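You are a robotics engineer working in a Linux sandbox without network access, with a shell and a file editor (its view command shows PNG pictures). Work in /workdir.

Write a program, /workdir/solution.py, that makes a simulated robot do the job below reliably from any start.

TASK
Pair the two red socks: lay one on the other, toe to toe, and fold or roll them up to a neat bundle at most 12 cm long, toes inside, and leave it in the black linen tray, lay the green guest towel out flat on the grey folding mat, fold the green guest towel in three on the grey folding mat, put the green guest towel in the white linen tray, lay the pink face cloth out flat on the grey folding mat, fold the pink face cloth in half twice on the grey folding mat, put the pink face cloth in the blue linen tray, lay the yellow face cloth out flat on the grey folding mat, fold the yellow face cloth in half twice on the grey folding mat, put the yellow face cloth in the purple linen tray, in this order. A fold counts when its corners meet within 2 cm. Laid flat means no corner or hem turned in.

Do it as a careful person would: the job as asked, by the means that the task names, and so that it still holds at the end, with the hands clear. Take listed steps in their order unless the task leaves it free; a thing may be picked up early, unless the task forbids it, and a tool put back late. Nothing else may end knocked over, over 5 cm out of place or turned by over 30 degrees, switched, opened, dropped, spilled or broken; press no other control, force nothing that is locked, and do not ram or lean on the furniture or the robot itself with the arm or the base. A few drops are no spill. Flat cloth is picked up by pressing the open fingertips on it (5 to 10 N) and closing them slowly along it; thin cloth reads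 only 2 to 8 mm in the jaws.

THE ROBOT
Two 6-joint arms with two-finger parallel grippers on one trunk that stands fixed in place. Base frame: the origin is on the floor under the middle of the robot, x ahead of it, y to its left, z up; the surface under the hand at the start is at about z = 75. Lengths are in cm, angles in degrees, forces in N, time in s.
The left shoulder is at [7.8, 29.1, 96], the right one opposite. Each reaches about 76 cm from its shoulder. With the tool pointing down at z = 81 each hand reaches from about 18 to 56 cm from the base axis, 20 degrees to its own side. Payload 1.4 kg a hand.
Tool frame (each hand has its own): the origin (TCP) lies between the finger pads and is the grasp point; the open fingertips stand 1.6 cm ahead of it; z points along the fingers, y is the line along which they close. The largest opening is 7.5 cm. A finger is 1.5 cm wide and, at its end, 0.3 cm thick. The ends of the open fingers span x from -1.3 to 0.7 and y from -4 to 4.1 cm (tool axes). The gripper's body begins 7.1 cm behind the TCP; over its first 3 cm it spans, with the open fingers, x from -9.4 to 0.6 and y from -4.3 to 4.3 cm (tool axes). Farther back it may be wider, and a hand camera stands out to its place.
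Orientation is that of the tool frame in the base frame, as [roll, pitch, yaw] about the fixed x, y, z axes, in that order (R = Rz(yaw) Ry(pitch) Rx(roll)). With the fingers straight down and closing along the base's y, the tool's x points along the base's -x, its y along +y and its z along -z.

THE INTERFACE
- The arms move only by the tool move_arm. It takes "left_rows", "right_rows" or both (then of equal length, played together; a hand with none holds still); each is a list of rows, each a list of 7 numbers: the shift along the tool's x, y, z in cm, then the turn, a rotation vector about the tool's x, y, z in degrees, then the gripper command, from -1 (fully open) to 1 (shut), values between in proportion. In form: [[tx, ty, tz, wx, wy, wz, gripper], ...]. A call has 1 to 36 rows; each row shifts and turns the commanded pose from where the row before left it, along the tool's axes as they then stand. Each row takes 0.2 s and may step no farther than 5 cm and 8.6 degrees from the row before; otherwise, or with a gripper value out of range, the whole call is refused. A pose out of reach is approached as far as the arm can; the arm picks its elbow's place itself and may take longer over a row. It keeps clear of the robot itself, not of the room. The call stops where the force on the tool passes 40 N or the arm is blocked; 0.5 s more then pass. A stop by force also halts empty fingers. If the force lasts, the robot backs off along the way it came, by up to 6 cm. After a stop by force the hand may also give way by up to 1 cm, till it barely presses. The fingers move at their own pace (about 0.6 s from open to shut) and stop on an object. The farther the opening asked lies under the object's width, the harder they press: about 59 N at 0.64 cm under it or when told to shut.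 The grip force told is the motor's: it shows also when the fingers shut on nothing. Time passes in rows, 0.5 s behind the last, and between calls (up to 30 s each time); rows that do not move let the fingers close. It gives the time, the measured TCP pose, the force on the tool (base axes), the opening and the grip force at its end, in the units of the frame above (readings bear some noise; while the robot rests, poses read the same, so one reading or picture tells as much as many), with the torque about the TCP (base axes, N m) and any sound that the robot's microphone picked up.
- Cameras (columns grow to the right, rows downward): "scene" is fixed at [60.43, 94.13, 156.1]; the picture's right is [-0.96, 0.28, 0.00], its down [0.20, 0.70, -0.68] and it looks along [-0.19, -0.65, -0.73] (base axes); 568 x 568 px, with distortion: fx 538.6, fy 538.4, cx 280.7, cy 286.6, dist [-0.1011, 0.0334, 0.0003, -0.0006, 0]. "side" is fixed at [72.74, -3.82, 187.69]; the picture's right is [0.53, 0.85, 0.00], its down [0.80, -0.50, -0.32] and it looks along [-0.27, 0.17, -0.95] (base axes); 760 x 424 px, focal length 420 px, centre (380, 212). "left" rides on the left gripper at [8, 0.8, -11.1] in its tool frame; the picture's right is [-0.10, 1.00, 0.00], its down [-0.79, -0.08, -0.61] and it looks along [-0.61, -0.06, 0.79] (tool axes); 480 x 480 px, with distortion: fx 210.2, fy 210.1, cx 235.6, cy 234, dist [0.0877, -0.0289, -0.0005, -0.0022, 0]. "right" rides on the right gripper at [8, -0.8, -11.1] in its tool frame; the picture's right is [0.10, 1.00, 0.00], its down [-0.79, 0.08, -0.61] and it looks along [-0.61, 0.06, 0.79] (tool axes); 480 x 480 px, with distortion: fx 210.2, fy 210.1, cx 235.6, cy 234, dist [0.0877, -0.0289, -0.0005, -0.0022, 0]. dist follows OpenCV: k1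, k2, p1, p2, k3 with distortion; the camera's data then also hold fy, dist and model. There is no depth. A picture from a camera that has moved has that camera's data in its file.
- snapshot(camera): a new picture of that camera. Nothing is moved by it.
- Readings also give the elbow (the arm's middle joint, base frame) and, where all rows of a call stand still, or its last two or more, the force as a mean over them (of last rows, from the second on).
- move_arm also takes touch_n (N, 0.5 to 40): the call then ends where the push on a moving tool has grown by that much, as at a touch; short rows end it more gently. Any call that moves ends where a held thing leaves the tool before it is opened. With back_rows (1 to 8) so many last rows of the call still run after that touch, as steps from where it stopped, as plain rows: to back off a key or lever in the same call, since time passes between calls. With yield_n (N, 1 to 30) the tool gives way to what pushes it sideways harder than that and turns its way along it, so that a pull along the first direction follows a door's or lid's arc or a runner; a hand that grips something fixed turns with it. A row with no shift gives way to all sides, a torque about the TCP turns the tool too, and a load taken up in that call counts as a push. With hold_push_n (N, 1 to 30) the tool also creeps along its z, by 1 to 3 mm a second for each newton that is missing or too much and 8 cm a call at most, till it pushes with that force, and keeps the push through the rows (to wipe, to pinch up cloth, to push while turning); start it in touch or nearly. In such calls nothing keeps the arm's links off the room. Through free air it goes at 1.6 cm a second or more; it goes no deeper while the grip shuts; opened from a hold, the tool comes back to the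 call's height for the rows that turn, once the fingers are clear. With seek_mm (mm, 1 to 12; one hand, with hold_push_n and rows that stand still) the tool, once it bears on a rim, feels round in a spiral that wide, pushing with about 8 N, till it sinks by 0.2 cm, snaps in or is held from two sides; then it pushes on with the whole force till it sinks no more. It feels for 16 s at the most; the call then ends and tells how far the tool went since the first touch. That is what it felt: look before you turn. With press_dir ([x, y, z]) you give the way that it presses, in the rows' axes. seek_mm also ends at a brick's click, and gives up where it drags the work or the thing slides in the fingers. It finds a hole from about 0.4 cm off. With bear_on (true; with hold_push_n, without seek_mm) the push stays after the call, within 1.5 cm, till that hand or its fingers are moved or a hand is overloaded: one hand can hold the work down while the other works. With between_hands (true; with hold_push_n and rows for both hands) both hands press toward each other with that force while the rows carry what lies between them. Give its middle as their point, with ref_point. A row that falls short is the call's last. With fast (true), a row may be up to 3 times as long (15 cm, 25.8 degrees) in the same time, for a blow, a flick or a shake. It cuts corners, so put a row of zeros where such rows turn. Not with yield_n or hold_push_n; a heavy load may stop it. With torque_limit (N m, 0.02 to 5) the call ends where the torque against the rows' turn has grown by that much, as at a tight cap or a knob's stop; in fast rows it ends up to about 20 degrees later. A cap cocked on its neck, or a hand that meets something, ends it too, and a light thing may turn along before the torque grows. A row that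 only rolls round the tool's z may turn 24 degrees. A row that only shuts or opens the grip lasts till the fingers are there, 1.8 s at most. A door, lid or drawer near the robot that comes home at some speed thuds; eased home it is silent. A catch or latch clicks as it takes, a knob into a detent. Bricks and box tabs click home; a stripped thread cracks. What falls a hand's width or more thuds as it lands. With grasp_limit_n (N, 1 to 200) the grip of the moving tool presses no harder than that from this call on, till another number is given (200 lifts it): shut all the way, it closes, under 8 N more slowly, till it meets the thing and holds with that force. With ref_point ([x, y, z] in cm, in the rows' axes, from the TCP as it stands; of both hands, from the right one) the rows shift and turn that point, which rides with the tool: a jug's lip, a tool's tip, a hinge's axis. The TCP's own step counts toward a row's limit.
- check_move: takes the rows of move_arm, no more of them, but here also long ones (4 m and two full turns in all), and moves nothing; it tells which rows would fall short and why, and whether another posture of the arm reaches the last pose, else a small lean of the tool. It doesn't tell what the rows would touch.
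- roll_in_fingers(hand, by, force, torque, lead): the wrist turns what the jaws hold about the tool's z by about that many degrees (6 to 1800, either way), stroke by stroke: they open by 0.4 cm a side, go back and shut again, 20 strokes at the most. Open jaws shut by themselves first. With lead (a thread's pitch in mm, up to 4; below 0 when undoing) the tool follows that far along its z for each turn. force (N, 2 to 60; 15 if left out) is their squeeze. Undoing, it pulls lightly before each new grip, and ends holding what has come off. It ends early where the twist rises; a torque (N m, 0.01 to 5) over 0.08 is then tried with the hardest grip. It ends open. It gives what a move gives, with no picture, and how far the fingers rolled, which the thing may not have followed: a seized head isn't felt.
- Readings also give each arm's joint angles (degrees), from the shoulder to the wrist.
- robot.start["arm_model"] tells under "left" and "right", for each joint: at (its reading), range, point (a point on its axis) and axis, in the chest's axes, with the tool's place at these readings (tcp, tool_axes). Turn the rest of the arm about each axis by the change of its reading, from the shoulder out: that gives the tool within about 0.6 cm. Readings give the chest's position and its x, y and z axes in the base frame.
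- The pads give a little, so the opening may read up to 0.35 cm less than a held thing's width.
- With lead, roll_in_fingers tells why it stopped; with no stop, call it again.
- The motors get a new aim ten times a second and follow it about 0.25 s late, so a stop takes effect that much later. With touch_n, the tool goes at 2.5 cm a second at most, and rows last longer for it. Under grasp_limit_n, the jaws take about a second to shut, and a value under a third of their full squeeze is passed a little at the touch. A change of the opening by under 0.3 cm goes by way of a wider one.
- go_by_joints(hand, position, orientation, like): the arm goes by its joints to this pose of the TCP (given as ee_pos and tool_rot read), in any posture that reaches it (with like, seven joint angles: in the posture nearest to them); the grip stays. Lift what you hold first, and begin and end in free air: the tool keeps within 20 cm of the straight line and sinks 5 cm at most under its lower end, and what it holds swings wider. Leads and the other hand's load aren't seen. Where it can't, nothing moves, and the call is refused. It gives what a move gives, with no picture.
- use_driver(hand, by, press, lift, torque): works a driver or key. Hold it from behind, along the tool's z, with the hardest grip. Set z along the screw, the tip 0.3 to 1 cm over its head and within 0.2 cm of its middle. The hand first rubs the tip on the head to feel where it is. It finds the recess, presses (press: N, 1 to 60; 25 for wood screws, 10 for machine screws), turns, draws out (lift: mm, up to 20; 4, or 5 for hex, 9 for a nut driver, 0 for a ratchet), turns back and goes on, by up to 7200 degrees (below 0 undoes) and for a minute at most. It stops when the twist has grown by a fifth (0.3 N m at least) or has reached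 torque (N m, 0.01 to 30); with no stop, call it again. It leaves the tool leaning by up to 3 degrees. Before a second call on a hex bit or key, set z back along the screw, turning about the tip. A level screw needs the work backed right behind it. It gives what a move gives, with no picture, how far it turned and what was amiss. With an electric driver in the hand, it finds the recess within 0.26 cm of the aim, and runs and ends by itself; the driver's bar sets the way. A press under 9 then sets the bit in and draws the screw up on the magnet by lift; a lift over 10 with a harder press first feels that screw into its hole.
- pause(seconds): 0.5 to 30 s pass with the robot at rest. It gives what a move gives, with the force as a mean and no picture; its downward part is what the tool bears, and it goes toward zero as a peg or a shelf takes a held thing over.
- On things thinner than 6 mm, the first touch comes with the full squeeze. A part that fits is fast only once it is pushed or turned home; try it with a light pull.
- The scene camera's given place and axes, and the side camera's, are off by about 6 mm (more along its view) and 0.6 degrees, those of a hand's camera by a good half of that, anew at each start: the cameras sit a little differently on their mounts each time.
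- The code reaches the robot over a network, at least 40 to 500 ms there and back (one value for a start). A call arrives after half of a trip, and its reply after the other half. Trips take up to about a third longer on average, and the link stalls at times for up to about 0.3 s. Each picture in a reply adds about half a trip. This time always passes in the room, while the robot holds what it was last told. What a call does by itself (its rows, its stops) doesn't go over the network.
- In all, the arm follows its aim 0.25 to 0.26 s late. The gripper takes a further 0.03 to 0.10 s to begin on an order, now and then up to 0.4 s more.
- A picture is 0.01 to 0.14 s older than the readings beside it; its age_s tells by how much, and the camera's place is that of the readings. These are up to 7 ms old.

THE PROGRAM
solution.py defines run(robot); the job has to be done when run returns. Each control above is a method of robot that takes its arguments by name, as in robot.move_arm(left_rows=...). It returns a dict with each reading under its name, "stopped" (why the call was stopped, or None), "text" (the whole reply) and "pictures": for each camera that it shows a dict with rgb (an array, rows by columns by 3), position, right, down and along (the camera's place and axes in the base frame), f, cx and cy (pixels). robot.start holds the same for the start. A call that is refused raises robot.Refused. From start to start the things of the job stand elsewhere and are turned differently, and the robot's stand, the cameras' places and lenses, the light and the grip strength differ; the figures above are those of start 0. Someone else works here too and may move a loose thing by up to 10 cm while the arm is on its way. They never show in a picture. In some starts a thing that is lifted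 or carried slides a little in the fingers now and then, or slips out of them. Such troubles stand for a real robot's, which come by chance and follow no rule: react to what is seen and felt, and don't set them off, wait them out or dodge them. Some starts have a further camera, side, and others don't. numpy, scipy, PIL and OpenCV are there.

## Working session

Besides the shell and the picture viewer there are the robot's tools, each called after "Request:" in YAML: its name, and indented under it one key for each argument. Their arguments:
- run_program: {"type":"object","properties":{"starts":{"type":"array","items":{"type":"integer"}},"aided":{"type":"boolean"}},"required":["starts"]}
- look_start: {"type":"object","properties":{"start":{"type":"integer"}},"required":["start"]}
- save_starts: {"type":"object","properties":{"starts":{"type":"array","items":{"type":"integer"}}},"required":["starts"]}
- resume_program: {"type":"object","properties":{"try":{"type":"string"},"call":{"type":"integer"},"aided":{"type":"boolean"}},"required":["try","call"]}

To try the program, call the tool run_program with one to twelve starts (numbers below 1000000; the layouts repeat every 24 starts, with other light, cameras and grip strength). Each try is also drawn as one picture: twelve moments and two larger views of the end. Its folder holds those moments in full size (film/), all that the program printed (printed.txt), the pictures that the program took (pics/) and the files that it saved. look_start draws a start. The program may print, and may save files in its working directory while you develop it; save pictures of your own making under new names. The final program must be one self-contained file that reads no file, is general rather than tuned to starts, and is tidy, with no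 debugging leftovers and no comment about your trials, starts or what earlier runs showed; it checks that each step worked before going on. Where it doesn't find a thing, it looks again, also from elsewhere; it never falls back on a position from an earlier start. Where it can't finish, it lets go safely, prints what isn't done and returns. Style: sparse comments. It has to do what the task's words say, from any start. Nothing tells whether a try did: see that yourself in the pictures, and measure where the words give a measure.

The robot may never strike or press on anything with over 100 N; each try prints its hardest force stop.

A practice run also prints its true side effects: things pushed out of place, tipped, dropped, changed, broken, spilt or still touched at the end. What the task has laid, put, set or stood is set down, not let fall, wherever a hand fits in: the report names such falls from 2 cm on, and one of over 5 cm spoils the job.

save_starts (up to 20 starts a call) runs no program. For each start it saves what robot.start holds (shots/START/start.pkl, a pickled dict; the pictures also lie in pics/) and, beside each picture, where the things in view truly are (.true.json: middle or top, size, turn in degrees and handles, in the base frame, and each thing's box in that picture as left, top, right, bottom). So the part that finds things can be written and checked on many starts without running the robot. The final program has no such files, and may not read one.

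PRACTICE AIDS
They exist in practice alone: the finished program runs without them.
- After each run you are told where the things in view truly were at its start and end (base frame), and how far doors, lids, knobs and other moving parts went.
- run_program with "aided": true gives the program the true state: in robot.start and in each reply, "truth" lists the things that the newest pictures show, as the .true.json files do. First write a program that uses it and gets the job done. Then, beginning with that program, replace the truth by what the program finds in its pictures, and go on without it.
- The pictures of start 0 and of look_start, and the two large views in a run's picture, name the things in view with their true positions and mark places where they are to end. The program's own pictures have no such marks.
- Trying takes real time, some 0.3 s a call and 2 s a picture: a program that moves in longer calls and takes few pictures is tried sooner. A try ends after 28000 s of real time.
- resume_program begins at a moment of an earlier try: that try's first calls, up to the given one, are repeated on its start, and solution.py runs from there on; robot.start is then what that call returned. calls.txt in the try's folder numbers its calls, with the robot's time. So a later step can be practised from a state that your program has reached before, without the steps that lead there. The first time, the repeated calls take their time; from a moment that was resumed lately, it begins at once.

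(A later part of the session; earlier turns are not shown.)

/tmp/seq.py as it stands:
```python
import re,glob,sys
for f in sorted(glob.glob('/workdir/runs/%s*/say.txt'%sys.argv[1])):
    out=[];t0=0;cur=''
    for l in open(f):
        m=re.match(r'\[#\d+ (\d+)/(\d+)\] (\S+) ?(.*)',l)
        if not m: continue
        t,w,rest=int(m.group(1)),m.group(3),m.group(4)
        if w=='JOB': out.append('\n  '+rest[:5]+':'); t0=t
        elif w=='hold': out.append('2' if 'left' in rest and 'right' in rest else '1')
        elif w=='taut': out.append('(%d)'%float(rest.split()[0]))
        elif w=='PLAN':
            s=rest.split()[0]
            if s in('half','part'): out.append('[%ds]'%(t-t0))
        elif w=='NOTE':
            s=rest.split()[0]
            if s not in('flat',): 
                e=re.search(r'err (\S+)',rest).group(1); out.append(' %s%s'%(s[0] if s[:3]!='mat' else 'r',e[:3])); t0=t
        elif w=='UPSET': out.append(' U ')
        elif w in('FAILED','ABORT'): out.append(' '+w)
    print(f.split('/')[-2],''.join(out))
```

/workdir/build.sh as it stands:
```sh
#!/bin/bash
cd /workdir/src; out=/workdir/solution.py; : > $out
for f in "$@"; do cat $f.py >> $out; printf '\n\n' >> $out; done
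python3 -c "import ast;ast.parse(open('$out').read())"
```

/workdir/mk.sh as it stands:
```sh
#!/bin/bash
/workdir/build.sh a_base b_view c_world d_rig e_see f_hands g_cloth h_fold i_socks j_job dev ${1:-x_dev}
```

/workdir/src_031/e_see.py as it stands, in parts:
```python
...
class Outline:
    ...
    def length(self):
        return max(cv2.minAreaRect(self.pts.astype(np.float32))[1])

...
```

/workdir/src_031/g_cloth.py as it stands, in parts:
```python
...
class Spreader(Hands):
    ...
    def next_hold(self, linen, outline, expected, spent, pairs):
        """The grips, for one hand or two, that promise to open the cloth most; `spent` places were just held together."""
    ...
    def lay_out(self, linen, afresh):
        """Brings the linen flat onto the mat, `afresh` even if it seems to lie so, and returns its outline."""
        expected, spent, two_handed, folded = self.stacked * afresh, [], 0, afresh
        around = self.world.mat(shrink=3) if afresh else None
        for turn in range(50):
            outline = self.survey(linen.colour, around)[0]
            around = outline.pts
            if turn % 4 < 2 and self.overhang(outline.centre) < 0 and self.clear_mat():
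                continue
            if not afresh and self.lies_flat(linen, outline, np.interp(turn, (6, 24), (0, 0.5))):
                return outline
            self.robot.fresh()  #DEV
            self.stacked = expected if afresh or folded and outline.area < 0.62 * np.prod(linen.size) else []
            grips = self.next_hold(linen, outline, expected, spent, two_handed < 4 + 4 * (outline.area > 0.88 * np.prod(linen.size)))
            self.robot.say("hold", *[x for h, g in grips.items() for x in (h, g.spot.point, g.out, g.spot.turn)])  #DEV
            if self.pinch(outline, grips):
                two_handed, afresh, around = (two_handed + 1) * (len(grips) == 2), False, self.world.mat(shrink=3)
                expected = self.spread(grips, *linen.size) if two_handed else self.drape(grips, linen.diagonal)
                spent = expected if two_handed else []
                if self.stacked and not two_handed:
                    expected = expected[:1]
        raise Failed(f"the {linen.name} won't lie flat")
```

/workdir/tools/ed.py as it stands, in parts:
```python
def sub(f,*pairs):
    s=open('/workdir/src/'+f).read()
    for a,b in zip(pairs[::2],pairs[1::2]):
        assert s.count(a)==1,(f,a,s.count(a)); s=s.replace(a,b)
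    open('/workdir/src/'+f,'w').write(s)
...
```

```bash
cd /workdir; python3 /tmp/seq.py 030; cat /tmp/third.py; cat /tmp/quart.py
```

```text
030_start100 
  socks:
  green:12(34)2(34)2(35)2(34)12(35)2(35)2(36)[270s] p1.6 t4.5 U 2(25)2(32)22(31)2(35)[158s] p0.5 t3.9 s8.4
  pink :12(16)2(17)2(16)2(20)[142s] h1.2 q1.9 s8.6 U 12(16)2(19)12(21)2(23)2(21)[218s] h2.0 q1.9 s8.1 U 1222111 ABORT
030_start101 
  socks:
  green:12(39)2(42)2(34)2(35)[157s] p1.0 t1.9 s3.4 U 12(26)2(31)2(43)2(33)2(33)[195s] p0.9 t4.9 U 2(23)2(26)2(43)122(36)[175s] p0.8 t4.1 s3.2 U 12(22)12(35)2(34)2(35)[201s] p0.8 t4.8 U 12(32)2(32)2(32)2(32)2 ABORT
030_start104 
  socks:
  pink :12(27)2(20)[88s] h1.4 q2.8 U 2(5)2(18)2(20)2(20)[155s] h1.2 q1.5 s6.7
  yello:12(20)[62s] h1.0 q2.9 U 2 U 2(10)112(31)2(20)2(20)[210s] h3.3 U 2(20)2(19)[75s] h2.5 U 2(19)2(20)2(17)2(19)12(26)2(19)[212s] h2.5 U 2(21)[38s] h1.5 q2.8 U  FAILED
  green:12(31)2(35)[121s] aNon[0s] aNon[0s] ABORT
030_start108 
  socks:
  green:12(33)2(39)2(34)2(42)112(33)2(43)12(33)2(36)2(43)2(35)12(34)[453s] p2.2 aNon t1.4 s2.5 U 1112(32)2(36)[155s] p3.4 t9.9 U 2(32)2(33)2(32)[104s] p1.3 t2.2 FAILED
  pink :2(16)2(18)2(20)2(14)12(20)[220s] h2.9 U 2 ABORT
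030_start109 
  socks: U  U  U  FAILED
  green:112(42)2(30)2(42)2(15)12(35)2(31)2(35)[342s] p0.5 t1.8 s9.8
  pink :2(17)[37s] h1.8 q1.9 s18. U 12(17)2(21)[106s] ABORT
030_start113 
  socks:
  green:12(29)2(34)[93s] aNon[0s] aNon[0s] p0.9 t4.1 s6.4
  pink :12(21)2(20)2(19)[121s] h1.6 q1.8 s14. U 112(19)2(20)[128s] h1.7 q2.9 U 2(6)2(11)2(20)[107s] h2.2 q1.8 s2.5
  yello:12(20)2(18)12(18)2(20)2(20)2(20)[251s] h2.5 U 2(19)2(18)2(19)2(19)12(18) ABORT
030_start115 
  socks:
  pink :2(19)2(20)[63s] h1.2 q24. U 2(19)2(19)2(20)[99s] h1.1 q2.5 U 122(22)[75s] h1.6 q1.7 s10.
  yello:2 U 2(18)[76s] h1.0 q2.4 U 2(7)2122(22)2(20)[149s] h1.5 q3.2 U 2(11)2(25)2(19)[106s] h1.9 q2.4 U 2(8)12(21)2(18)2(17)2(20)2(19)[218s] h1.5 q2.5 U 2(7)2(21)2(20)[95s] h1.8 q2.1 ABORT
030_start118 
  socks: U 
  green:12(36)2(42)2(32)2(34)12(34)2(34)[241s] p0.4 t3.8 s7.0
  pink :2(16)2(19)2(20)[110s] h2.3 q2.6 U 2112(5)2(21)2(20)[162s] h2.4 U 2(20)[39s] h1.8 q1.6 s14.
  yello:2(19)2(20)[67s] h1.8 q25. U 2(18)2(20)2(19)2(18)122(22)2(20)[232s] h1.0 q1.7 s3.6
030_start96 
  socks:
  green:12(43)2(35)2(33)2(42)12(42)2(30)2(36)[254s] p1.5 t4.1 s2.3 U 12(43)2(35)2(30)2(36)12(34)2(36)[238s] p1.4 t3.0 s3.4 U 112(36)2(36)[122s] p1.2 t2.9 s2.3
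  pink :2(16)2(20)[59s] h2.0 q1.9 s7.5 U 122(20)2(21)2(20)[149s] h1.9 ABORT
030_start97 
  socks: U  ABORT
030_start98 
  socks:
  green:112(34)2(35)122(34)[201s] p1.4 t2.0 s7.1 U 12(20)2(30)2(25)2(40)12(35)2(33)[272s] p1.2 t3.5 s2.2 U 12(24)2(42)2(34)2(42)12(29)2(43)2(32)2(38)12(40)2(33)2(35)[445s] p1.0 t3.2 s8.7
  pink :12(31)2(18)2(30)2 ABORT
030_start99 
  socks:
  pink :12(31)2(18)2(19)[118s] h2.1 q2.5 U 21212(27)2(19)2(20)[198s] h2.1 q1.9 s1.8
  yello:112(21)2(20)[107s] h2.4 U 2(19)2(20)2(17)2(20)12(8)2(20)2(20)2(20)[295s] h1.8 q2.0 s10. U 12(11)2(18)2(20)2(19)[170s] h2.2 q2.4 U 2(5)2(18)2 ABORT
import json,glob,numpy as np,sys
np.set_printoptions(precision=1,suppress=True,linewidth=200)
for f in sorted(glob.glob('runs/%s_start*/res.jsonl'%sys.argv[1])):
    R=[json.loads(l) for l in open(f)]
    for i,r in enumerate(R):
        if r['what']=='third' and r['C']:
            w=np.array(r['way']); q0=np.array(r['q0']); C0=np.array(r['C0'])[:,:2]; C=np.array(r['C'])[:,:2]; q=np.array(r['quad'])
            p=np.array([1.,0])
            def pair(P,sel):
                P=P[sel]; return P[np.argsort(P@p)]@w
            o=np.argsort(C0@w); s0=np.argsort(q0@w); s=np.argsort(q@w); base=(q0[s0[:2]]@w).mean()
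            e=[x for x in R[max(0,i-3):i] if x['what']=='ended']
            E=np.array(e[-1]['C'])[:,:2] if e else C
            print(r['no'],'k',r['k'],'crease1',pair(q0,s0[:2])-base,'flap',pair(C0,o[:2])-base,'end',pair(C0,o[2:])-base,'| held: flap',pair(E,o[:2])-base,'end',pair(E,o[2:])-base,'| cr1',pair(q,s[:2])-base,'end',pair(C,o[2:])-base,'flap',pair(C,o[:2])-base,'cr2',pair(q,s[2:])-base,'err',r['err'],'top',r['top'])
import json,glob,numpy as np,sys
np.set_printoptions(precision=1,suppress=True,linewidth=220,floatmode='fixed',sign=' ')
rows=[]
for f in sorted(glob.glob('runs/%s_start*/res.jsonl'%sys.argv[1])):
    R=[json.loads(l) for l in open(f)]
    for i,r in enumerate(R):
        if r['what']=='half' and r['C']:
            C0=np.array(r['C0'])[:,:2]; C=np.array(r['C'])[:,:2]; w=np.array(r['way']); s=np.array([-w[1],w[0]])
            o=np.argsort(C0@w); st=o[:2][np.argsort(-C0[o[:2]]@s)]; mv=o[2:][np.argsort(-C0[o[2:]]@s)]
            L1,L4,L2,L3=st[0],st[1],mv[0],mv[1]; B=np.array([w,s]).T
            h=(C[L2]-C[L1])@B,(C[L3]-C[L4])@B
            nx=[x for x in R[i+1:i+8] if x['what'] in('quarter','half','flat')]
            txt='%3d k%3d tuck %.1f sh %.1f | L2-L1 %s L3-L4 %s'%(r['no'],r['k'],r['V']['tuck'],r['V']['short'],h[0],h[1])
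            if nx and nx[0]['what']=='quarter' and nx[0]['err']<6:
                n=nx[0]; Q=np.array(n['C']); D=(Q[:,:2]-Q[L1,:2])@B
                txt+=' | in %.1f wide %.1f past %.1f | L2 %s L3 %s L4 %s z %s err %.1f'%(n['V']['inset'],n['V']['wide'],n['V']['past'],D[L2],D[L3],D[L4],Q[[L3,L4],2]-75.3,n['err'])
                rows.append(np.r_[h[0],h[1],n['V']['inset'],n['V']['wide'],n['V']['past'],D[L2],D[L3],D[L4]])
            print(txt)
rows=np.array(rows); np.set_printoptions(precision=2); print(rows.mean(0)); print(rows.std(0))
```

```bash
cd /workdir; python3 /tmp/quart.py 030; python3 /tmp/third.py 030
```

```text
100 k112 tuck 1.0 sh 0.3 | L2-L1 [ 0.6  0.5] L3-L4 [-0.8  0.9] | in 2.2 wide 0.3 past 0.4 | L2 [-0.3  0.8] L3 [ 0.1  0.4] L4 [ 0.3 -1.0] z [ 2.0  2.4] err 1.9
100 k153 tuck 1.0 sh 0.0 | L2-L1 [ 0.1  0.5] L3-L4 [-1.6  1.3] | in 2.2 wide 0.9 past 0.4 | L2 [-0.2  0.5] L3 [-0.6  0.7] L4 [ 0.5 -0.9] z [ 1.8  2.4] err 1.9
104 k 29 tuck 1.0 sh 0.3 | L2-L1 [-0.1  0.8] L3-L4 [-1.0  1.1] | in 2.2 wide 0.9 past 0.9 | L2 [-0.2  1.0] L3 [-0.3  2.8] L4 [ 0.7  1.5] z [ 1.1  2.4] err 2.8
104 k 54 tuck 1.0 sh 0.0 | L2-L1 [-0.3  0.5] L3-L4 [-0.9  0.8] | in 3.2 wide 0.3 past 0.4 | L2 [-0.5  0.6] L3 [-0.4  1.4] L4 [ 0.0 -0.1] z [ 1.5  2.2] err 1.6
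104 k 81 tuck 1.0 sh 0.3 | L2-L1 [ 0.2  0.3] L3-L4 [ 0.0  1.0] | in 2.2 wide 0.3 past 0.4 | L2 [ 0.2  0.3] L3 [ 0.2  0.7] L4 [ 0.2 -2.2] z [ 1.7  2.0] err 2.9
104 k113 tuck 1.3 sh 0.0 | L2-L1 [-1.7  1.0] L3-L4 [-2.6  2.1]
104 k126 tuck 1.0 sh 0.0 | L2-L1 [ 0.2  0.8] L3-L4 [-1.9  1.7]
104 k153 tuck 1.3 sh 0.0 | L2-L1 [ 0.0  1.5] L3-L4 [-1.4  2.1]
104 k163 tuck 1.3 sh 0.3 | L2-L1 [ 0.1  0.9] L3-L4 [-0.2  1.5] | in 3.2 wide 0.9 past 0.9 | L2 [ 0.3  1.5] L3 [-1.3  2.5] L4 [-1.2  2.2] z [ 0.7  1.8] err 2.9
108 k162 tuck 1.0 sh 0.0 | L2-L1 [-1.0  0.5] L3-L4 [-1.7  2.4]
109 k117 tuck 1.3 sh 0.0 | L2-L1 [-0.8  1.1] L3-L4 [-0.1  1.8] | in 2.2 wide 0.9 past 0.4 | L2 [-0.8  1.3] L3 [-1.7  1.0] L4 [-1.7 -0.4] z [ 1.5  2.9] err 2.0
113 k 70 tuck 1.0 sh 0.0 | L2-L1 [ 0.7  0.6] L3-L4 [ 0.1  1.6] | in 2.2 wide 0.9 past 0.4 | L2 [ 0.5  0.8] L3 [-1.2  1.4] L4 [-1.0 -0.2] z [ 0.7  1.9] err 1.8
113 k102 tuck 1.0 sh 0.3 | L2-L1 [ 1.7  0.1] L3-L4 [-0.9  1.4] | in 3.2 wide 0.3 past 0.4 | L2 [ 1.7  0.5] L3 [-1.2 -0.0] L4 [-0.8 -1.0] z [ 0.6  2.1] err 2.9
113 k124 tuck 1.0 sh 0.3 | L2-L1 [ 0.7  1.1] L3-L4 [-1.9  1.3] | in 3.2 wide 0.3 past 0.4 | L2 [ 0.5  1.3] L3 [-0.4  1.5] L4 [ 1.3  0.6] z [ 1.9  2.2] err 1.9
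113 k168 tuck 1.0 sh 0.3 | L2-L1 [-0.4 -0.2] L3-L4 [-2.0  1.6]
115 k 27 tuck 1.3 sh 0.3 | L2-L1 [-0.0 -0.3] L3-L4 [-0.8  1.0]
115 k 49 tuck 1.0 sh 0.0 | L2-L1 [-1.0  0.6] L3-L4 [ 0.4  0.6] | in 2.2 wide 0.3 past 0.9 | L2 [-1.1  0.5] L3 [-1.5  2.0] L4 [-2.2 -0.5] z [ 0.3  2.1] err 2.5
115 k 70 tuck 1.3 sh 0.3 | L2-L1 [ 0.7  0.8] L3-L4 [-1.3  1.1] | in 2.2 wide 0.9 past 0.4 | L2 [ 0.0  0.8] L3 [-1.5  0.8] L4 [-0.9 -0.2] z [ 0.8  2.7] err 1.7
115 k 98 tuck 1.3 sh 0.3 | L2-L1 [ 0.2  0.5] L3-L4 [ 0.1  1.0] | in 3.2 wide 0.3 past 0.4 | L2 [-0.1  0.5] L3 [ 0.8 -0.5] L4 [ 0.3 -1.9] z [ 1.9  3.0] err 2.4
115 k128 tuck 1.0 sh 0.0 | L2-L1 [-0.2  0.2] L3-L4 [-0.6  1.5] | in 2.2 wide 0.9 past 0.4 | L2 [-0.5  0.7] L3 [-3.2  0.1] L4 [-2.5 -1.0] z [ 0.5  2.3] err 3.2
115 k150 tuck 1.3 sh 0.3 | L2-L1 [ 0.3  0.5] L3-L4 [ 0.3  1.9] | in 3.2 wide 0.9 past 0.9 | L2 [ 0.3  0.5] L3 [-2.0  1.3] L4 [-1.2 -0.4] z [ 0.3  1.9] err 2.4
115 k183 tuck 1.0 sh 0.3 | L2-L1 [ 1.0  0.9] L3-L4 [-0.1  1.5] | in 2.2 wide 0.9 past 0.9 | L2 [ 0.8  0.9] L3 [-0.9  0.9] L4 [-1.3 -0.5] z [ 1.3  1.7] err 2.5
115 k205 tuck 1.3 sh 0.3 | L2-L1 [-0.2  0.3] L3-L4 [-0.7  1.7] | in 2.2 wide 0.3 past 0.4 | L2 [-0.3  0.5] L3 [-1.6 -0.0] L4 [-1.3 -1.4] z [ 1.8  2.1] err 2.2
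118 k 82 tuck 1.0 sh 0.0 | L2-L1 [ 0.3  0.6] L3-L4 [-2.1  1.1] | in 2.2 wide 0.9 past 0.4 | L2 [-0.6  0.2] L3 [-1.4  0.5] L4 [ 0.7 -1.2] z [ 3.0  2.8] err 2.7
118 k109 tuck 1.3 sh 0.3 | L2-L1 [-0.2  1.3] L3-L4 [-1.9  1.6]
118 k119 tuck 1.3 sh 0.3 | L2-L1 [ 0.1  0.9] L3-L4 [-0.6  1.8] | in 3.2 wide 0.9 past 0.9 | L2 [-0.0  0.8] L3 [-1.5  0.6] L4 [-0.7 -0.5] z [ 0.3  2.0] err 1.6
118 k147 tuck 1.3 sh 0.3 | L2-L1 [ 0.3  1.0] L3-L4 [-1.4  1.2]
118 k183 tuck 1.0 sh 0.0 | L2-L1 [-0.1  0.8] L3-L4 [ 0.3  1.0] | in 2.2 wide 0.3 past 0.4 | L2 [-0.0  1.0] L3 [-0.7  0.7] L4 [-1.2 -0.3] z [ 1.6  2.7] err 1.8
 96 k156 tuck 1.3 sh 0.0 | L2-L1 [ 0.0  0.6] L3-L4 [-1.1  1.7] | in 2.2 wide 0.3 past 0.4 | L2 [-0.2  0.6] L3 [ 0.3  0.7] L4 [ 1.1 -0.9] z [ 2.1  2.4] err 2.0
 96 k191 tuck 1.3 sh 0.3 | L2-L1 [ 0.5  1.6] L3-L4 [-0.3  1.9]
 99 k 32 tuck 1.3 sh 0.0 | L2-L1 [ 0.6  0.7] L3-L4 [-1.4  1.5] | in 3.2 wide 0.3 past 0.4 | L2 [ 0.2  0.7] L3 [ 0.0  1.2] L4 [ 2.0 -0.4] z [ 1.5  2.3] err 2.5
 99 k 62 tuck 1.0 sh 0.0 | L2-L1 [-0.1  1.1] L3-L4 [-1.4  1.6] | in 2.2 wide 0.9 past 0.4 | L2 [-0.1  1.1] L3 [-0.6  1.3] L4 [ 0.9  0.1] z [ 2.2  2.4] err 1.9
 99 k 94 tuck 1.3 sh 0.3 | L2-L1 [ 0.8  1.2] L3-L4 [-1.8  1.6]
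 99 k127 tuck 1.0 sh 0.3 | L2-L1 [ 1.1  0.9] L3-L4 [-1.1  1.5] | in 2.2 wide 0.9 past 0.4 | L2 [ 0.7  0.9] L3 [-0.6  0.2] L4 [ 0.5 -1.1] z [ 1.7  2.1] err 2.0
 99 k163 tuck 1.0 sh 0.3 | L2-L1 [-0.7  0.7] L3-L4 [-1.9  1.2] | in 2.2 wide 0.3 past 0.4 | L2 [-0.7  0.7] L3 [-0.9  0.7] L4 [ 0.7 -1.1] z [ 1.9  2.2] err 2.4
[ 0.20  0.66 -0.73  1.34  2.52  0.61  0.52 -0.02  0.76 -0.89  0.91 -0.28 -0.51]
[ 0.60  0.27  0.73  0.34  0.47  0.30  0.21  0.58  0.31  0.84  0.76  1.14  0.92]
100 k 52 crease1 [-0.4  0.4] flap [11.  12.4] end [26.5 26.8] | held: flap [10.8  8.4] end [3.1 4.2] | cr1 [-0.2  1.1] end [3.7 5.1] flap [11.2  8. ] cr2 [12. 11.] err 4.588 top 80.7
100 k 80 crease1 [-0.2  0.2] flap [12.3 12.7] end [25.8 26.1] | held: flap [7.8 8.2] end [2.  3.6] | cr1 [-0.5 -1.2] end [-0.9 -1.1] flap [10.1  8.5] cr2 [11.9 12.1] err 3.901 top 78.6
101 k 43 crease1 [-0.1  0.1] flap [0.1 0. ] end [14.4 13.1] | held: flap [7.8 7.8] end [20.1 19.4] | cr1 [7.8 8.2] end [20.4 19.6] flap [7.9 8.2] cr2 [21.9 21.4] err 1.927 top 78.0
101 k 84 crease1 [ 0.4 -0.4] flap [12.3 13. ] end [25.5 26.4] | held: flap [10.9 10.4] end [5.6 4.9] | cr1 [ 3.4 -0.4] end [2.9 0.1] flap [12.1 10.8] cr2 [15.7 12.7] err 4.912 top 78.8
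101 k 114 crease1 [-0.4  0.4] flap [11.8 13.1] end [25.3 26.5] | held: flap [6.  7.5] end [2.6 4.1] | cr1 [-3.2 -3.3] end [-4.2 -2.8] flap [6.1 7.5] cr2 [ 9.5 11. ] err 4.132 top 78.8
101 k 154 crease1 [-0.2  0.2] flap [12.7 13.7] end [25.1 26.3] | held: flap [5.9 7.7] end [1.3 4.3] | cr1 [-0.1  0.9] end [0.6 4.7] flap [6.1 7.8] cr2 [10.2 11.4] err 4.804 top 80.0
108 k 71 crease1 [-0.  0.] flap [12.1 12.1] end [25.9 26.4] | held: flap [10.3 10.6] end [1.7 4.4] | cr1 [-0.6 -0.1] end [-0.   0.5] flap [11.4 11.2] cr2 [12.5 12.1] err 1.423 top 78.4
108 k 107 crease1 [-0.1  0.1] flap [12.2 12.4] end [25.7 26.8] | held: flap [6.4 7.5] end [ 1.4 17.5] | cr1 [-0.1  0.6] end [ 6.5 17.5] flap [6.6 7.7] cr2 [16.5 17.4] err 9.953 top 80.2
108 k 129 crease1 [-0.  0.] flap [11.6 12.9] end [26.2 27. ] | held: flap [10.2 12.5] end [3.9 3.9] | cr1 [ 0.5 -0.4] end [1.9 1.6] flap [11.6 12.5] cr2 [13.7 13.4] err 2.27 top 79.2
109 k 96 crease1 [-0.1  0.1] flap [12.4 12.5] end [26. 26.] | held: flap [10.8 10.9] end [1.8 3.4] | cr1 [-0.4  0.3] end [0.2 0.5] flap [11.1 11.4] cr2 [12.1 12.5] err 1.886 top 78.4
113 k 41 crease1 [-0.3  0.3] flap [0.2 0.4] end [14.2 13.9] | held: flap [13.2 14.6] end [23.8 23.9] | cr1 [13.  14.3] end [23.9 24.1] flap [13.3 14.5] cr2 [27.8 27.5] err 4.108 top 78.2
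118 k 55 crease1 [-0.3  0.3] flap [12.6 13.1] end [25.7 25.6] | held: flap [10.2  9. ] end [1.7 4. ] | cr1 [-1.   0.1] end [0.1 0.7] flap [10.6  9.3] cr2 [11.3 12.5] err 3.828 top 79.3
96 k 52 crease1 [-0.7  0.7] flap [11.3 14.5] end [25.8 25.9] | held: flap [9.8 8.4] end [1.6 4.2] | cr1 [-0.5  1.5] end [-0.4  5.4] flap [10.3  8.7] cr2 [11.4 12. ] err 4.143 top 80.0
96 k 98 crease1 [-0.5  0.5] flap [11.  13.6] end [25.7 26.1] | held: flap [11.2  9.9] end [2.6 4.2] | cr1 [-0.3  1.1] end [0.8 1.8] flap [11.6 10.7] cr2 [12.4 13.4] err 3.0 top 78.8
96 k 132 crease1 [-0.3  0.3] flap [11.4 13.1] end [26.3 26.2] | held: flap [11.5  8.9] end [2.5 3.8] | cr1 [ 0.1 -0. ] end [0.5 0.1] flap [12. 10.] cr2 [12.8 12.5] err 2.912 top 78.5
98 k 45 crease1 [-0.6  0.6] flap [11.  12.3] end [26.9 27.1] | held: flap [11.4 12.6] end [1.3 4.9] | cr1 [-0.9 -0.2] end [-0.8  1.2] flap [11.4 12.6] cr2 [12.6 13.6] err 2.06 top 79.2
98 k 91 crease1 [-0.4  0.4] flap [11.6 12.1] end [27.7 27.3] | held: flap [11.5 10. ] end [2.4 3.9] | cr1 [-1.2 -1.4] end [-0.9 -0.6] flap [11.5 10.1] cr2 [12.8 13.3] err 3.582 top 78.6
98 k 154 crease1 [-0.1  0.1] flap [12. 12.] end [26.7 26.8] | held: flap [12.1 10.5] end [2.5 4.1] | cr1 [-0.1  0.5] end [1.1 1.6] flap [11.7 11.4] cr2 [13.7 13.7] err 3.228 top 78.6
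```

```bash
cd /workdir; cat > /tmp/e3.py <<'E'
exec(open('/workdir/tools/ed.py').read())
sub('g_cloth.py','''            grips = self.next_hold(linen, outline, expected, spent, two_handed < 4 + 4 * (outline.area > 0.88 * np.prod(linen.size)))
''','''            pairs = two_handed < 4 + 4 * (outline.area > 0.88 * np.prod(linen.size)) and not (afresh and outline.length() < 21)
            grips = self.next_hold(linen, outline, expected, spent, pairs)
''')
E
python3 /tmp/e3.py; grep -n "def length" -A6 src/e_see.py; echo 'CAP=3800; ORACLE=3.0; FIXED=dict(extra=1,corners=1,sockslack=2.5,rehearse=1); TOWEL=(145,149,151,165,166); ROUNDS=5; TWICE=()' > /tmp/l; cat src/x_dev.py | head -3; python3 - <<'E'
s=open('/workdir/src/x_dev.py').read().split('\n')
s=[l for l in s if not l.startswith('CAP=')]
open('/workdir/src/x_dev.py','w').write('\n'.join(s).rstrip()+'\n'+open('/tmp/l').read())
E
tail -3 src/x_dev.py; cat tools/fake.py
```

```text
133:    def length(self):
134-        return max(cv2.minAreaRect(self.pts.astype(np.float32))[1])
135-
136-    def quad(self):
137-        """The four straight sides that fit best, as corners counter-clockwise."""
138-        (x, y), size, yaw = cv2.minAreaRect(self.pts.astype(np.float32))
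139-        corners = rectangle(vec(x, y), yaw, size)
def run(robot):
    tap=Tap(robot,CAP); f=Valet(tap); tap.rig=f; tap.use_oracle=ORACLE; tap.P.update(FIXED)
    try:
        f.stand_down(); tap.say('END')
    except (Exception,TimeUp): tap.say('ABORT',traceback.format_exc()[-300:])
CAP=3800; ORACLE=3.0; FIXED=dict(extra=1,corners=1,sockslack=2.5,rehearse=1); TOWEL=(145,149,151,165,166); ROUNDS=5; TWICE=()
"""dry run of solution.py against a kinematic stand-in with paper-like cloth, to catch crashes"""
import sys,os,json,pickle,time,numpy as np,cv2
from scipy.spatial.transform import Rotation
s=int(sys.argv[1]); G={}
os.system(f'rm -rf /tmp/dry_start{s}'); os.makedirs(f'/tmp/dry_start{s}',exist_ok=True); os.chdir(f'/tmp/dry_start{s}')
exec(open('/workdir/solution.py').read(),G)
H=G['HANDS']; unit=G['unit']; toward=G['toward']
def rgb(t,g=130): t=G['TINTS'][t] if isinstance(t,str) else t; return [min(255,(g+4)*np.exp(t[0])-4),g,min(255,(g+4)*np.exp(t[1])-4)]
def fill(poly):
    lo=poly.min(0)-1; m=np.zeros((400,400),np.uint8); cv2.fillPoly(m,[np.round((poly-lo)/0.15).astype(np.int32)],1)
    return np.argwhere(m)[:,::-1]*0.15+lo
class Fake:
    class Refused(Exception): pass
    def __init__(self):
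        self.start=d=pickle.load(open(f'/workdir/shots/{s}/start.pkl','rb'))
        self.T=T=json.load(open(f'/workdir/shots/{s}/pics/000_scene.true.json'))['things']
        self.P={h:(np.array(d[h+'_ee_pos']),Rotation.from_euler('xyz',d[h+'_tool_rot'],degrees=True).as_matrix()) for h in H}; self.t=0; self.d=dict(d)
        self.C=[]; self.hold={}; self.rays={}
        for t in T:
            if 'own_corners' not in t: continue
            oc=np.array(t['own_corners'])[:,:2]; c=np.array(t['corners'])[:,:2]
            if 'sock' in t['name']:
                n=np.array(t['neck'][:2]); toe=oc[0]; f=unit(oc[1]-oc[0]); w=np.array([f[1],-f[0]])
                poly=np.array([toe+w*2,toe+f*3+w*4,oc[1],oc[2],oc[3],n,toe+f*2-w*1.5])
            else: poly=cv2.convexHull(oc.astype(np.float32))[:,0].astype(float)
            self.C.append(dict(t=t,pts=np.r_[oc,fill(poly)],col=t['name'].split()[0]))
        self.mat=[t for t in T if 'mat' in t['name']][0]
        for n in d['pictures']: d['pictures'][n]=self.render(n)
        d['truth']=self.truth()
    def truth(self):
        for c in self.C: c['t']['own_corners']=np.c_[c['pts'][:4],[75.6]*4].tolist()
        return json.loads(json.dumps(self.T))
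    def tip(self,h): p,R=self.P[h]; return (p+1.6*R[:,2])
    def move_arm(self,**kw):
        r=dict(self.d); r['text']='time_s'; r['pictures']={}; r['stopped']=None; rel={}
        for h in H:
            for row in kw.get(h+'_rows',[]):
                p,R=self.P[h]; k=3 if kw.get('fast') else 1
                assert np.linalg.norm(row[:3])<=5*k and np.linalg.norm(row[3:6])<=8.6*k and -1<=row[6]<=1
                p=p+R@row[:3]; R=R@G['rot'](row[3:6]); self.P[h]=p,R; tp=self.tip(h)
                if row[6]>0.85 and h not in self.hold and tp[2]<77:
                    d=[np.linalg.norm(c['pts']-tp[:2],axis=1).min() for c in self.C]; ks=[k for k in range(len(d)) if d[k]<1.5]
                    if ks: self.hold[h]=(ks,tp,G['heading'](R[:2,1]))
                if row[6]<0.85 and h in self.hold: rel[h]=self.hold.pop(h)+(tp,G['heading'](R[:2,1]))
                r[h+'_finger_gap']=max(0.5*(h in self.hold),(1-row[6])*3.75); r[h+'_gripper_force']=9.0*(row[6]>0.85)
                q=G['inverse'](h,p,R); sl=np.minimum(q-G['LIMITS'][:,0],G['LIMITS'][:,1]-q).min()
                if sl<-4: print('slack',h,sl.round(),p.round(0),self.t)
            p,R=self.P[h]; r[h+'_ee_pos']=p; r[h+'_tool_rot']=Rotation.from_matrix(R).as_euler('xyz',degrees=True)
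        if rel: self.release(list(rel.values()))
        self.t+=0.8+0.2*max(len(v) for k,v in kw.items() if k.endswith('_rows') and isinstance(v,list)); r['time_s']=self.t; self.d=r; r['truth']=self.truth()
        return r
    def release(self,rel):
        a=np.mean([x[1][:2] for x in rel],0); b=np.mean([x[3][:2] for x in rel],0)
        f=sys._getframe(); names={}
        while f: names[f.f_code.co_name]=f.f_locals; f=f.f_back
        for k in rel[0][0]:
            c=self.C[k]; P=c['pts']
            if 'pinch' in names: continue
            if 'turn_over' in names and any(np.linalg.norm(g.spot.haul) for g in names['turn_over']['grips'].values()):
                gs=list(names['turn_over']['grips'].values()); a=np.mean([g.spot.point for g in gs],0)+gs[0].spot.haul; P=P+gs[0].spot.haul; u=unit(b-a); t=(P-(a+b)/2)@u; c['pts']=P-2*np.minimum(t,0)[:,None]*u
            elif 'lay_doubled' in names:
                n=names['lay_doubled']; q=G['rectangle'](n['far']-[13.3,0],np.random.uniform(-2,2),(26.6,25.2)); c['pts']=np.r_[q[[0]],q[[0,3]]-[14,0],q[[3]],fill(q)]
            elif 'spread' in names:
                size=(25.2,39.3) if c['col']=='green' else (24.5,24.5)
                q=G['rectangle'](b+[size[0]/2-2,0],np.random.uniform(-3,3),size); c['pts']=np.r_[q,fill(q)]
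            elif 'drape' in names and c['col']!='red':
                t=names['drape']['tail']; u=unit(b-t); n=G['perp'](u); q=np.array([t,(t+b)/2+8*n,b+2*u,(t+b)/2-6*n]); c['pts']=np.r_[q,fill(q)]
            elif 'turn_over' in names:
                u=unit(b-a); a=a-u*0+np.mean([g.spot.point-g.tip[:2] for g in names['turn_over']['grips'].values()],0); t=(P-(a+b)/2)@u; c['pts']=P-2*np.minimum(t,0)[:,None]*u
            else:
                th=rel[0][4]-rel[0][2] if len(rel)==1 else G['heading'](rel[0][3]-rel[1][3])-G['heading'](rel[0][1]-rel[1][1])
                gs=[names[n]['grips'] for n in('spread','lay_in','stack') if n in names]
                if gs: a=np.mean([g.spot.point for g in gs[0].values()],0)
                c['pts']=(P-a)@G['rot']([0,0,th])[:2,:2].T+b
    def render(self,camera):
        p=dict(self.start['pictures'][camera])
        if camera in self.P:
            p0=np.array(self.start[camera+'_ee_pos']); R0=Rotation.from_euler('xyz',self.start[camera+'_tool_rot'],degrees=True).as_matrix(); q,R=self.P[camera]; D=R@R0.T
            p['position']=q+D@(p['position']-p0)
            for k in ('right','down','along'): p[k]=D@p[k]
        v=G['View'](camera,p); h,w=p['rgb'].shape[:2]
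        if camera not in self.rays: self.rays[camera]=v.ideal(np.indices((w,h)).T.reshape(-1,2))
        d=self.rays[camera]@v.R.T; xy=(v.pos+d*((75.4-v.pos[2])/np.minimum(d[:,2],-1e-3))[:,None])[:,:2]
        tex=np.zeros((1200,700,3),np.uint8); tex[:]=rgb('wood'); pix=lambda x:np.round((x-[-10,-100])/0.16).astype(np.int32)
        cv2.fillPoly(tex,[pix(G['rectangle'](np.array(self.mat['top'][:2]),self.mat['yaw'],self.mat['size']))],rgb('grey'))
        for t in self.T:
            if t['name'].startswith('linen'):
                col={'sock':rgb('grey',25),'towel':rgb('grey',220),'pink':rgb('blue'),'yellow':rgb('purple',90)}[t['name'].split()[1]]
                cv2.fillPoly(tex,[pix(G['rectangle'](np.array(t['top'][:2]),t['yaw'],np.array(t['size'])+0.6))],col)
        for c in self.C:
            m=np.zeros(tex.shape[:2],np.uint8); q=np.clip(pix(c['pts']),0,[699,1199]); m[q[:,1],q[:,0]]=1
            tex[cv2.morphologyEx(m,cv2.MORPH_CLOSE,np.ones((3,3),np.uint8))>0]=rgb(c['col'],70 if c['col']=='red' else 130)
        p['rgb']=cv2.remap(tex,((xy-[-10,-100])/0.16).reshape(h,w,2).astype(np.float32),None,cv2.INTER_LINEAR)
        return p
    def snapshot(self,camera):
        self.t+=0.4
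        return {'pictures':{camera:self.render(camera)},'text':'','truth':self.truth(),'time_s':self.t}
if __name__=='__main__':
    G['View'].fingertips=lambda self,g:g; G['CYCLES']=int(os.environ.get('CYCLES',2)); G['LAST']=float(os.environ.get('LAST',0))
    t0=time.process_time(); G['run'](Fake()); L=[l[:150] for l in open('say.txt').read().split('\n') if any(w in l for w in (sys.argv[2].split(',') if len(sys.argv)>2 else ['PLAN','UPSET','DONE','FAIL','Error','END','ABORT','stack','Failed']))]; print('\n'.join(L[:60])); print('cpu',time.process_time()-t0)
```

```bash
cd /workdir; export OMP_NUM_THREADS=1; ./mk.sh; sed -i 's/ROUNDS=5/ROUNDS=1/; s/TOWEL=(145/TOWEL=(1,145/' solution.py; (timeout 400 python3 tools/fake.py 1 > /tmp/f1.txt 2>&1 &) ; timeout 400 python3 tools/fake.py 2 > /tmp/f2.txt 2>&1; sleep 3; cat /tmp/f1.txt /tmp/f2.txt | cut -c1-170; grep -h -A8 "FAILED\|ABORT" /tmp/dry_start[12]/say.txt | head -40
```

```text
[#2 4/1] stack 0.51 [43.9,2.7] [27.9,-3.8]
[#44 83/3] DONE socks
[#60 115/7] PLAN part 3.64 ['left','right'] [-0.0,-1.0] {'short': 2.2}
[#77 142/9] PLAN third 3.19 ['left','right'] [0.0,1.0] {'short': 0.0}
[#100 184/11] PLAN stow 0.09 ['left'] [-0.1,1.0] {'sbite': 3.8,'sdip': 20.0,'ahead': 0.3,'hdip': 36.0}
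[#124 226/12] UPSET the green guest towel isn't in its tray
[#142 267/17] PLAN part 3.95 ['left','right'] [0.0,-1.0] {'short': 2.2}
[#159 295/20] PLAN third 3.03 ['left','right'] [-0.0,1.0] {'short': 0.0}
[#182 337/21] PLAN stow 0.49 ['left'] [-1.0,-0.1] {'sbite': 4.8,'sdip': 13.0,'ahead': 0.3,'hdip': 26.0}
[#199 368/22] DONE green guest towel
[#200 373/22] END
cpu 21.959077878000002
[#2 4/1] stack 0.86 [45.5,-20.7] [29.4,-15.8]
[#44 83/4] DONE socks
[#68 135/6] PLAN half 1.49 ['right','left'] [1.0,0.0] {'tuck': 1.3,'short': 0.6}
[#88 166/7] PLAN quarter 0.09 ['right'] [-0.0,1.0] {'inset': 2.2,'wide': 1.1,'past': 0.4}
[#99 185/8] UPSET the pink face cloth lies askew
[#123 237/10] PLAN half 1.6 ['right','left'] [1.0,-0.0] {'tuck': 1.3,'short': 0.3}
[#143 269/11] PLAN quarter 0.12 ['right'] [0.0,1.0] {'inset': 2.2,'wide': 0.7,'past': 0.9}
[#154 288/11] UPSET the pink face cloth lies askew
[#178 340/14] PLAN half 1.6 ['right','left'] [1.0,-0.0] {'tuck': 1.0,'short': 0.6}
[#196 370/15] PLAN quarter 0.11 ['right'] [0.0,1.0] {'inset': 2.2,'wide': 0.7,'past': 0.4}
[#209 391/15] PLAN rehearse 0.01 ['right'] [0.0,1.0] {'sbite': 3.8,'sdip': 20.0,'ahead': 0.3,'hdip': 36.0,'scoop': 1}
[#227 420/16] PLAN stow 0.51 ['left'] [-0.0,1.0] {'sbite': 3.8,'sdip': 20.0,'ahead': 0.3,'hdip': 26.0}
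[#247 453/17] UPSET the pink face cloth isn't in its tray
[#271 506/19] PLAN half 1.49 ['right','left'] [1.0,0.0] {'tuck': 1.0,'short': 0.3}
[#289 535/20] PLAN quarter 0.09 ['right'] [-0.0,1.0] {'inset': 2.2,'wide': 0.7,'past': 0.9}
[#302 556/21] PLAN rehearse 0.01 ['right'] [-0.0,1.0] {'sbite': 3.8,'sdip': 13.0,'ahead': 0.3,'hdip': 36.0,'scoop': 1}
[#318 583/22] PLAN stow 0.51 ['left'] [-0.0,1.0] {'sbite': 4.8,'sdip': 13.0,'ahead': 0.3,'hdip': 26.0}
[#338 616/23] UPSET the pink face cloth isn't in its tray
[#362 669/25] PLAN half 1.49 ['right','left'] [1.0,-0.0] {'tuck': 1.0,'short': 0.6}
[#380 699/26] PLAN quarter 0.05 ['right'] [-0.0,1.0] {'inset': 3.2,'wide': 0.7,'past': 0.4}
[#393 720/26] PLAN rehearse 0.01 ['right'] [-0.0,1.0] {'sbite': 4.8,'sdip': 20.0,'ahead': 0.3,'hdip': 36.0,'scoop': 1}
[#409 746/27] PLAN stow 0.49 ['left'] [-0.0,1.0] {'sbite': 4.8,'sdip': 20.0,'ahead': 0.3,'hdip': 26.0}
[#429 779/28] UPSET the pink face cloth isn't in its tray
[#453 833/30] PLAN half 1.6 ['right','left'] [1.0,-0.0] {'tuck': 1.0,'short': 0.3}
[#471 862/31] PLAN quarter 0.06 ['right'] [0.0,1.0] {'inset': 3.2,'wide': 1.1,'past': 0.9}
[#484 883/31] PLAN rehearse 0.01 ['right'] [0.0,1.0] {'sbite': 4.8,'sdip': 20.0,'ahead': 0.3,'hdip': 26.0,'scoop': 1}
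[#500 910/32] PLAN stow 0.42 ['left'] [0.0,1.0] {'sbite': 3.8,'sdip': 13.0,'ahead': 0.3,'hdip': 26.0}
[#520 943/33] UPSET the pink face cloth isn't in its tray
[#521 945/33] FAILED Traceback (most recent call last):
Failed: the pink face cloth won't fold neatly
[#555 1016/36] PLAN half 1.5 ['right','left'] [1.0,-0.0] {'tuck': 1.3,'short': 0.6}
[#575 1047/37] PLAN quarter 0.1 ['right'] [0.0,1.0] {'inset': 2.2,'wide': 0.7,'past': 0.4}
[#586 1066/37] UPSET the yellow face cloth lies askew
[#620 1138/39] PLAN half 1.6 ['right','left'] [1.0,-0.0] {'tuck': 1.3,'short': 0.6}
[#638 1167/40] PLAN quarter 0.17 ['right'] [0.0,1.0] {'inset': 2.2,'wide': 1.1,'past': 0.9}
[#649 1187/40] UPSET the yellow face cloth lies askew
[#683 1258/43] PLAN half 1.49 ['right','left'] [1.0,-0.0] {'tuck': 1.3,'short': 0.6}
[#699 1285/43] UPSET the yellow face cloth lies askew
[#715 1322/45] PLAN half 1.49 ['right','left'] [1.0,0.0] {'tuck': 1.3,'short': 0.6}
[#735 1353/46] PLAN quarter 0.09 ['right'] [-0.0,1.0] {'inset': 2.2,'wide': 1.1,'past': 0.4}
[#746 1372/46] UPSET the yellow face cloth lies askew
[#770 1425/48] PLAN half 1.6 ['right','left'] [1.0,-0.0] {'tuck': 1.3,'short': 0.3}
[#790 1457/49] PLAN quarter 0.18 ['right'] [0.0,1.0] {'inset': 2.2,'wide': 1.1,'past': 0.9}
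[#801 1476/49] UPSET the yellow face cloth lies askew
[#825 1530/51] PLAN half 1.6 ['right','left'] [1.0,-0.0] {'tuck': 1.0,'short': 0.6}
[#843 1559/52] PLAN quarter 0.05 ['right'] [0.0,1.0] {'inset': 3.2,'wide': 0.7,'past': 0.4}
[#856 1580/52] PLAN rehearse 0.02 ['right'] [0.0,1.0] {'sbite': 4.8,'sdip': 13.0,'ahead': 0.3,'hdip': 26.0,'scoop': 1}
[#874 1608/53] PLAN stow 0.12 ['left'] [-0.1,1.0] {'sbite': 3.8,'sdip': 20.0,'ahead': 0.3,'hdip': 36.0}
[#894 1641/54] UPSET the yellow face cloth isn't in its tray
[#895 1644/54] FAILED Traceback (most recent call last):
Failed: the yellow face cloth won't fold neatly
[#895 1644/54] END
cpu 54.250122528
[#521 945/33] FAILED Traceback (most recent call last):
  File "<string>",line 1971,in run
  File "<string>",line 1631,in do_linen
Failed: the pink face cloth won't fold neatly

[#521 945/33] JOB yellow face cloth
[#524 949/33] NOTE flat None [8.7,20.4,5.1,17.4] misfit 3.74 off 19.38 err None 0.32 80.1 [[67.5,-33.7,75.6],[67.3,-42.7,75.6],[61.2,-52.7,75.6],[58.8,-31.3,75.6]]
[#524 949/33]    cand [(0.99,0.8),(0.26,0.9),(0.86,0.4),(0.98,0.2)]
[#524 949/33] hold right [60.5,-33.6] 117.51 0.0
--
[#895 1644/54] FAILED Traceback (most recent call last):
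  File "<string>",line 1971,in run
  File "<string>",line 1631,in do_linen
Failed: the yellow face cloth won't fold neatly

[#895 1644/54] END
```

```bash
cd /workdir; ./mk.sh; tail -3 solution.py; rm -rf src_040; cp -r src src_040
```

```text
CAP=3800; ORACLE=3.0; FIXED=dict(extra=1,corners=1,sockslack=2.5,rehearse=1); TOWEL=(145,149,151,165,166); ROUNDS=5; TWICE=()
```

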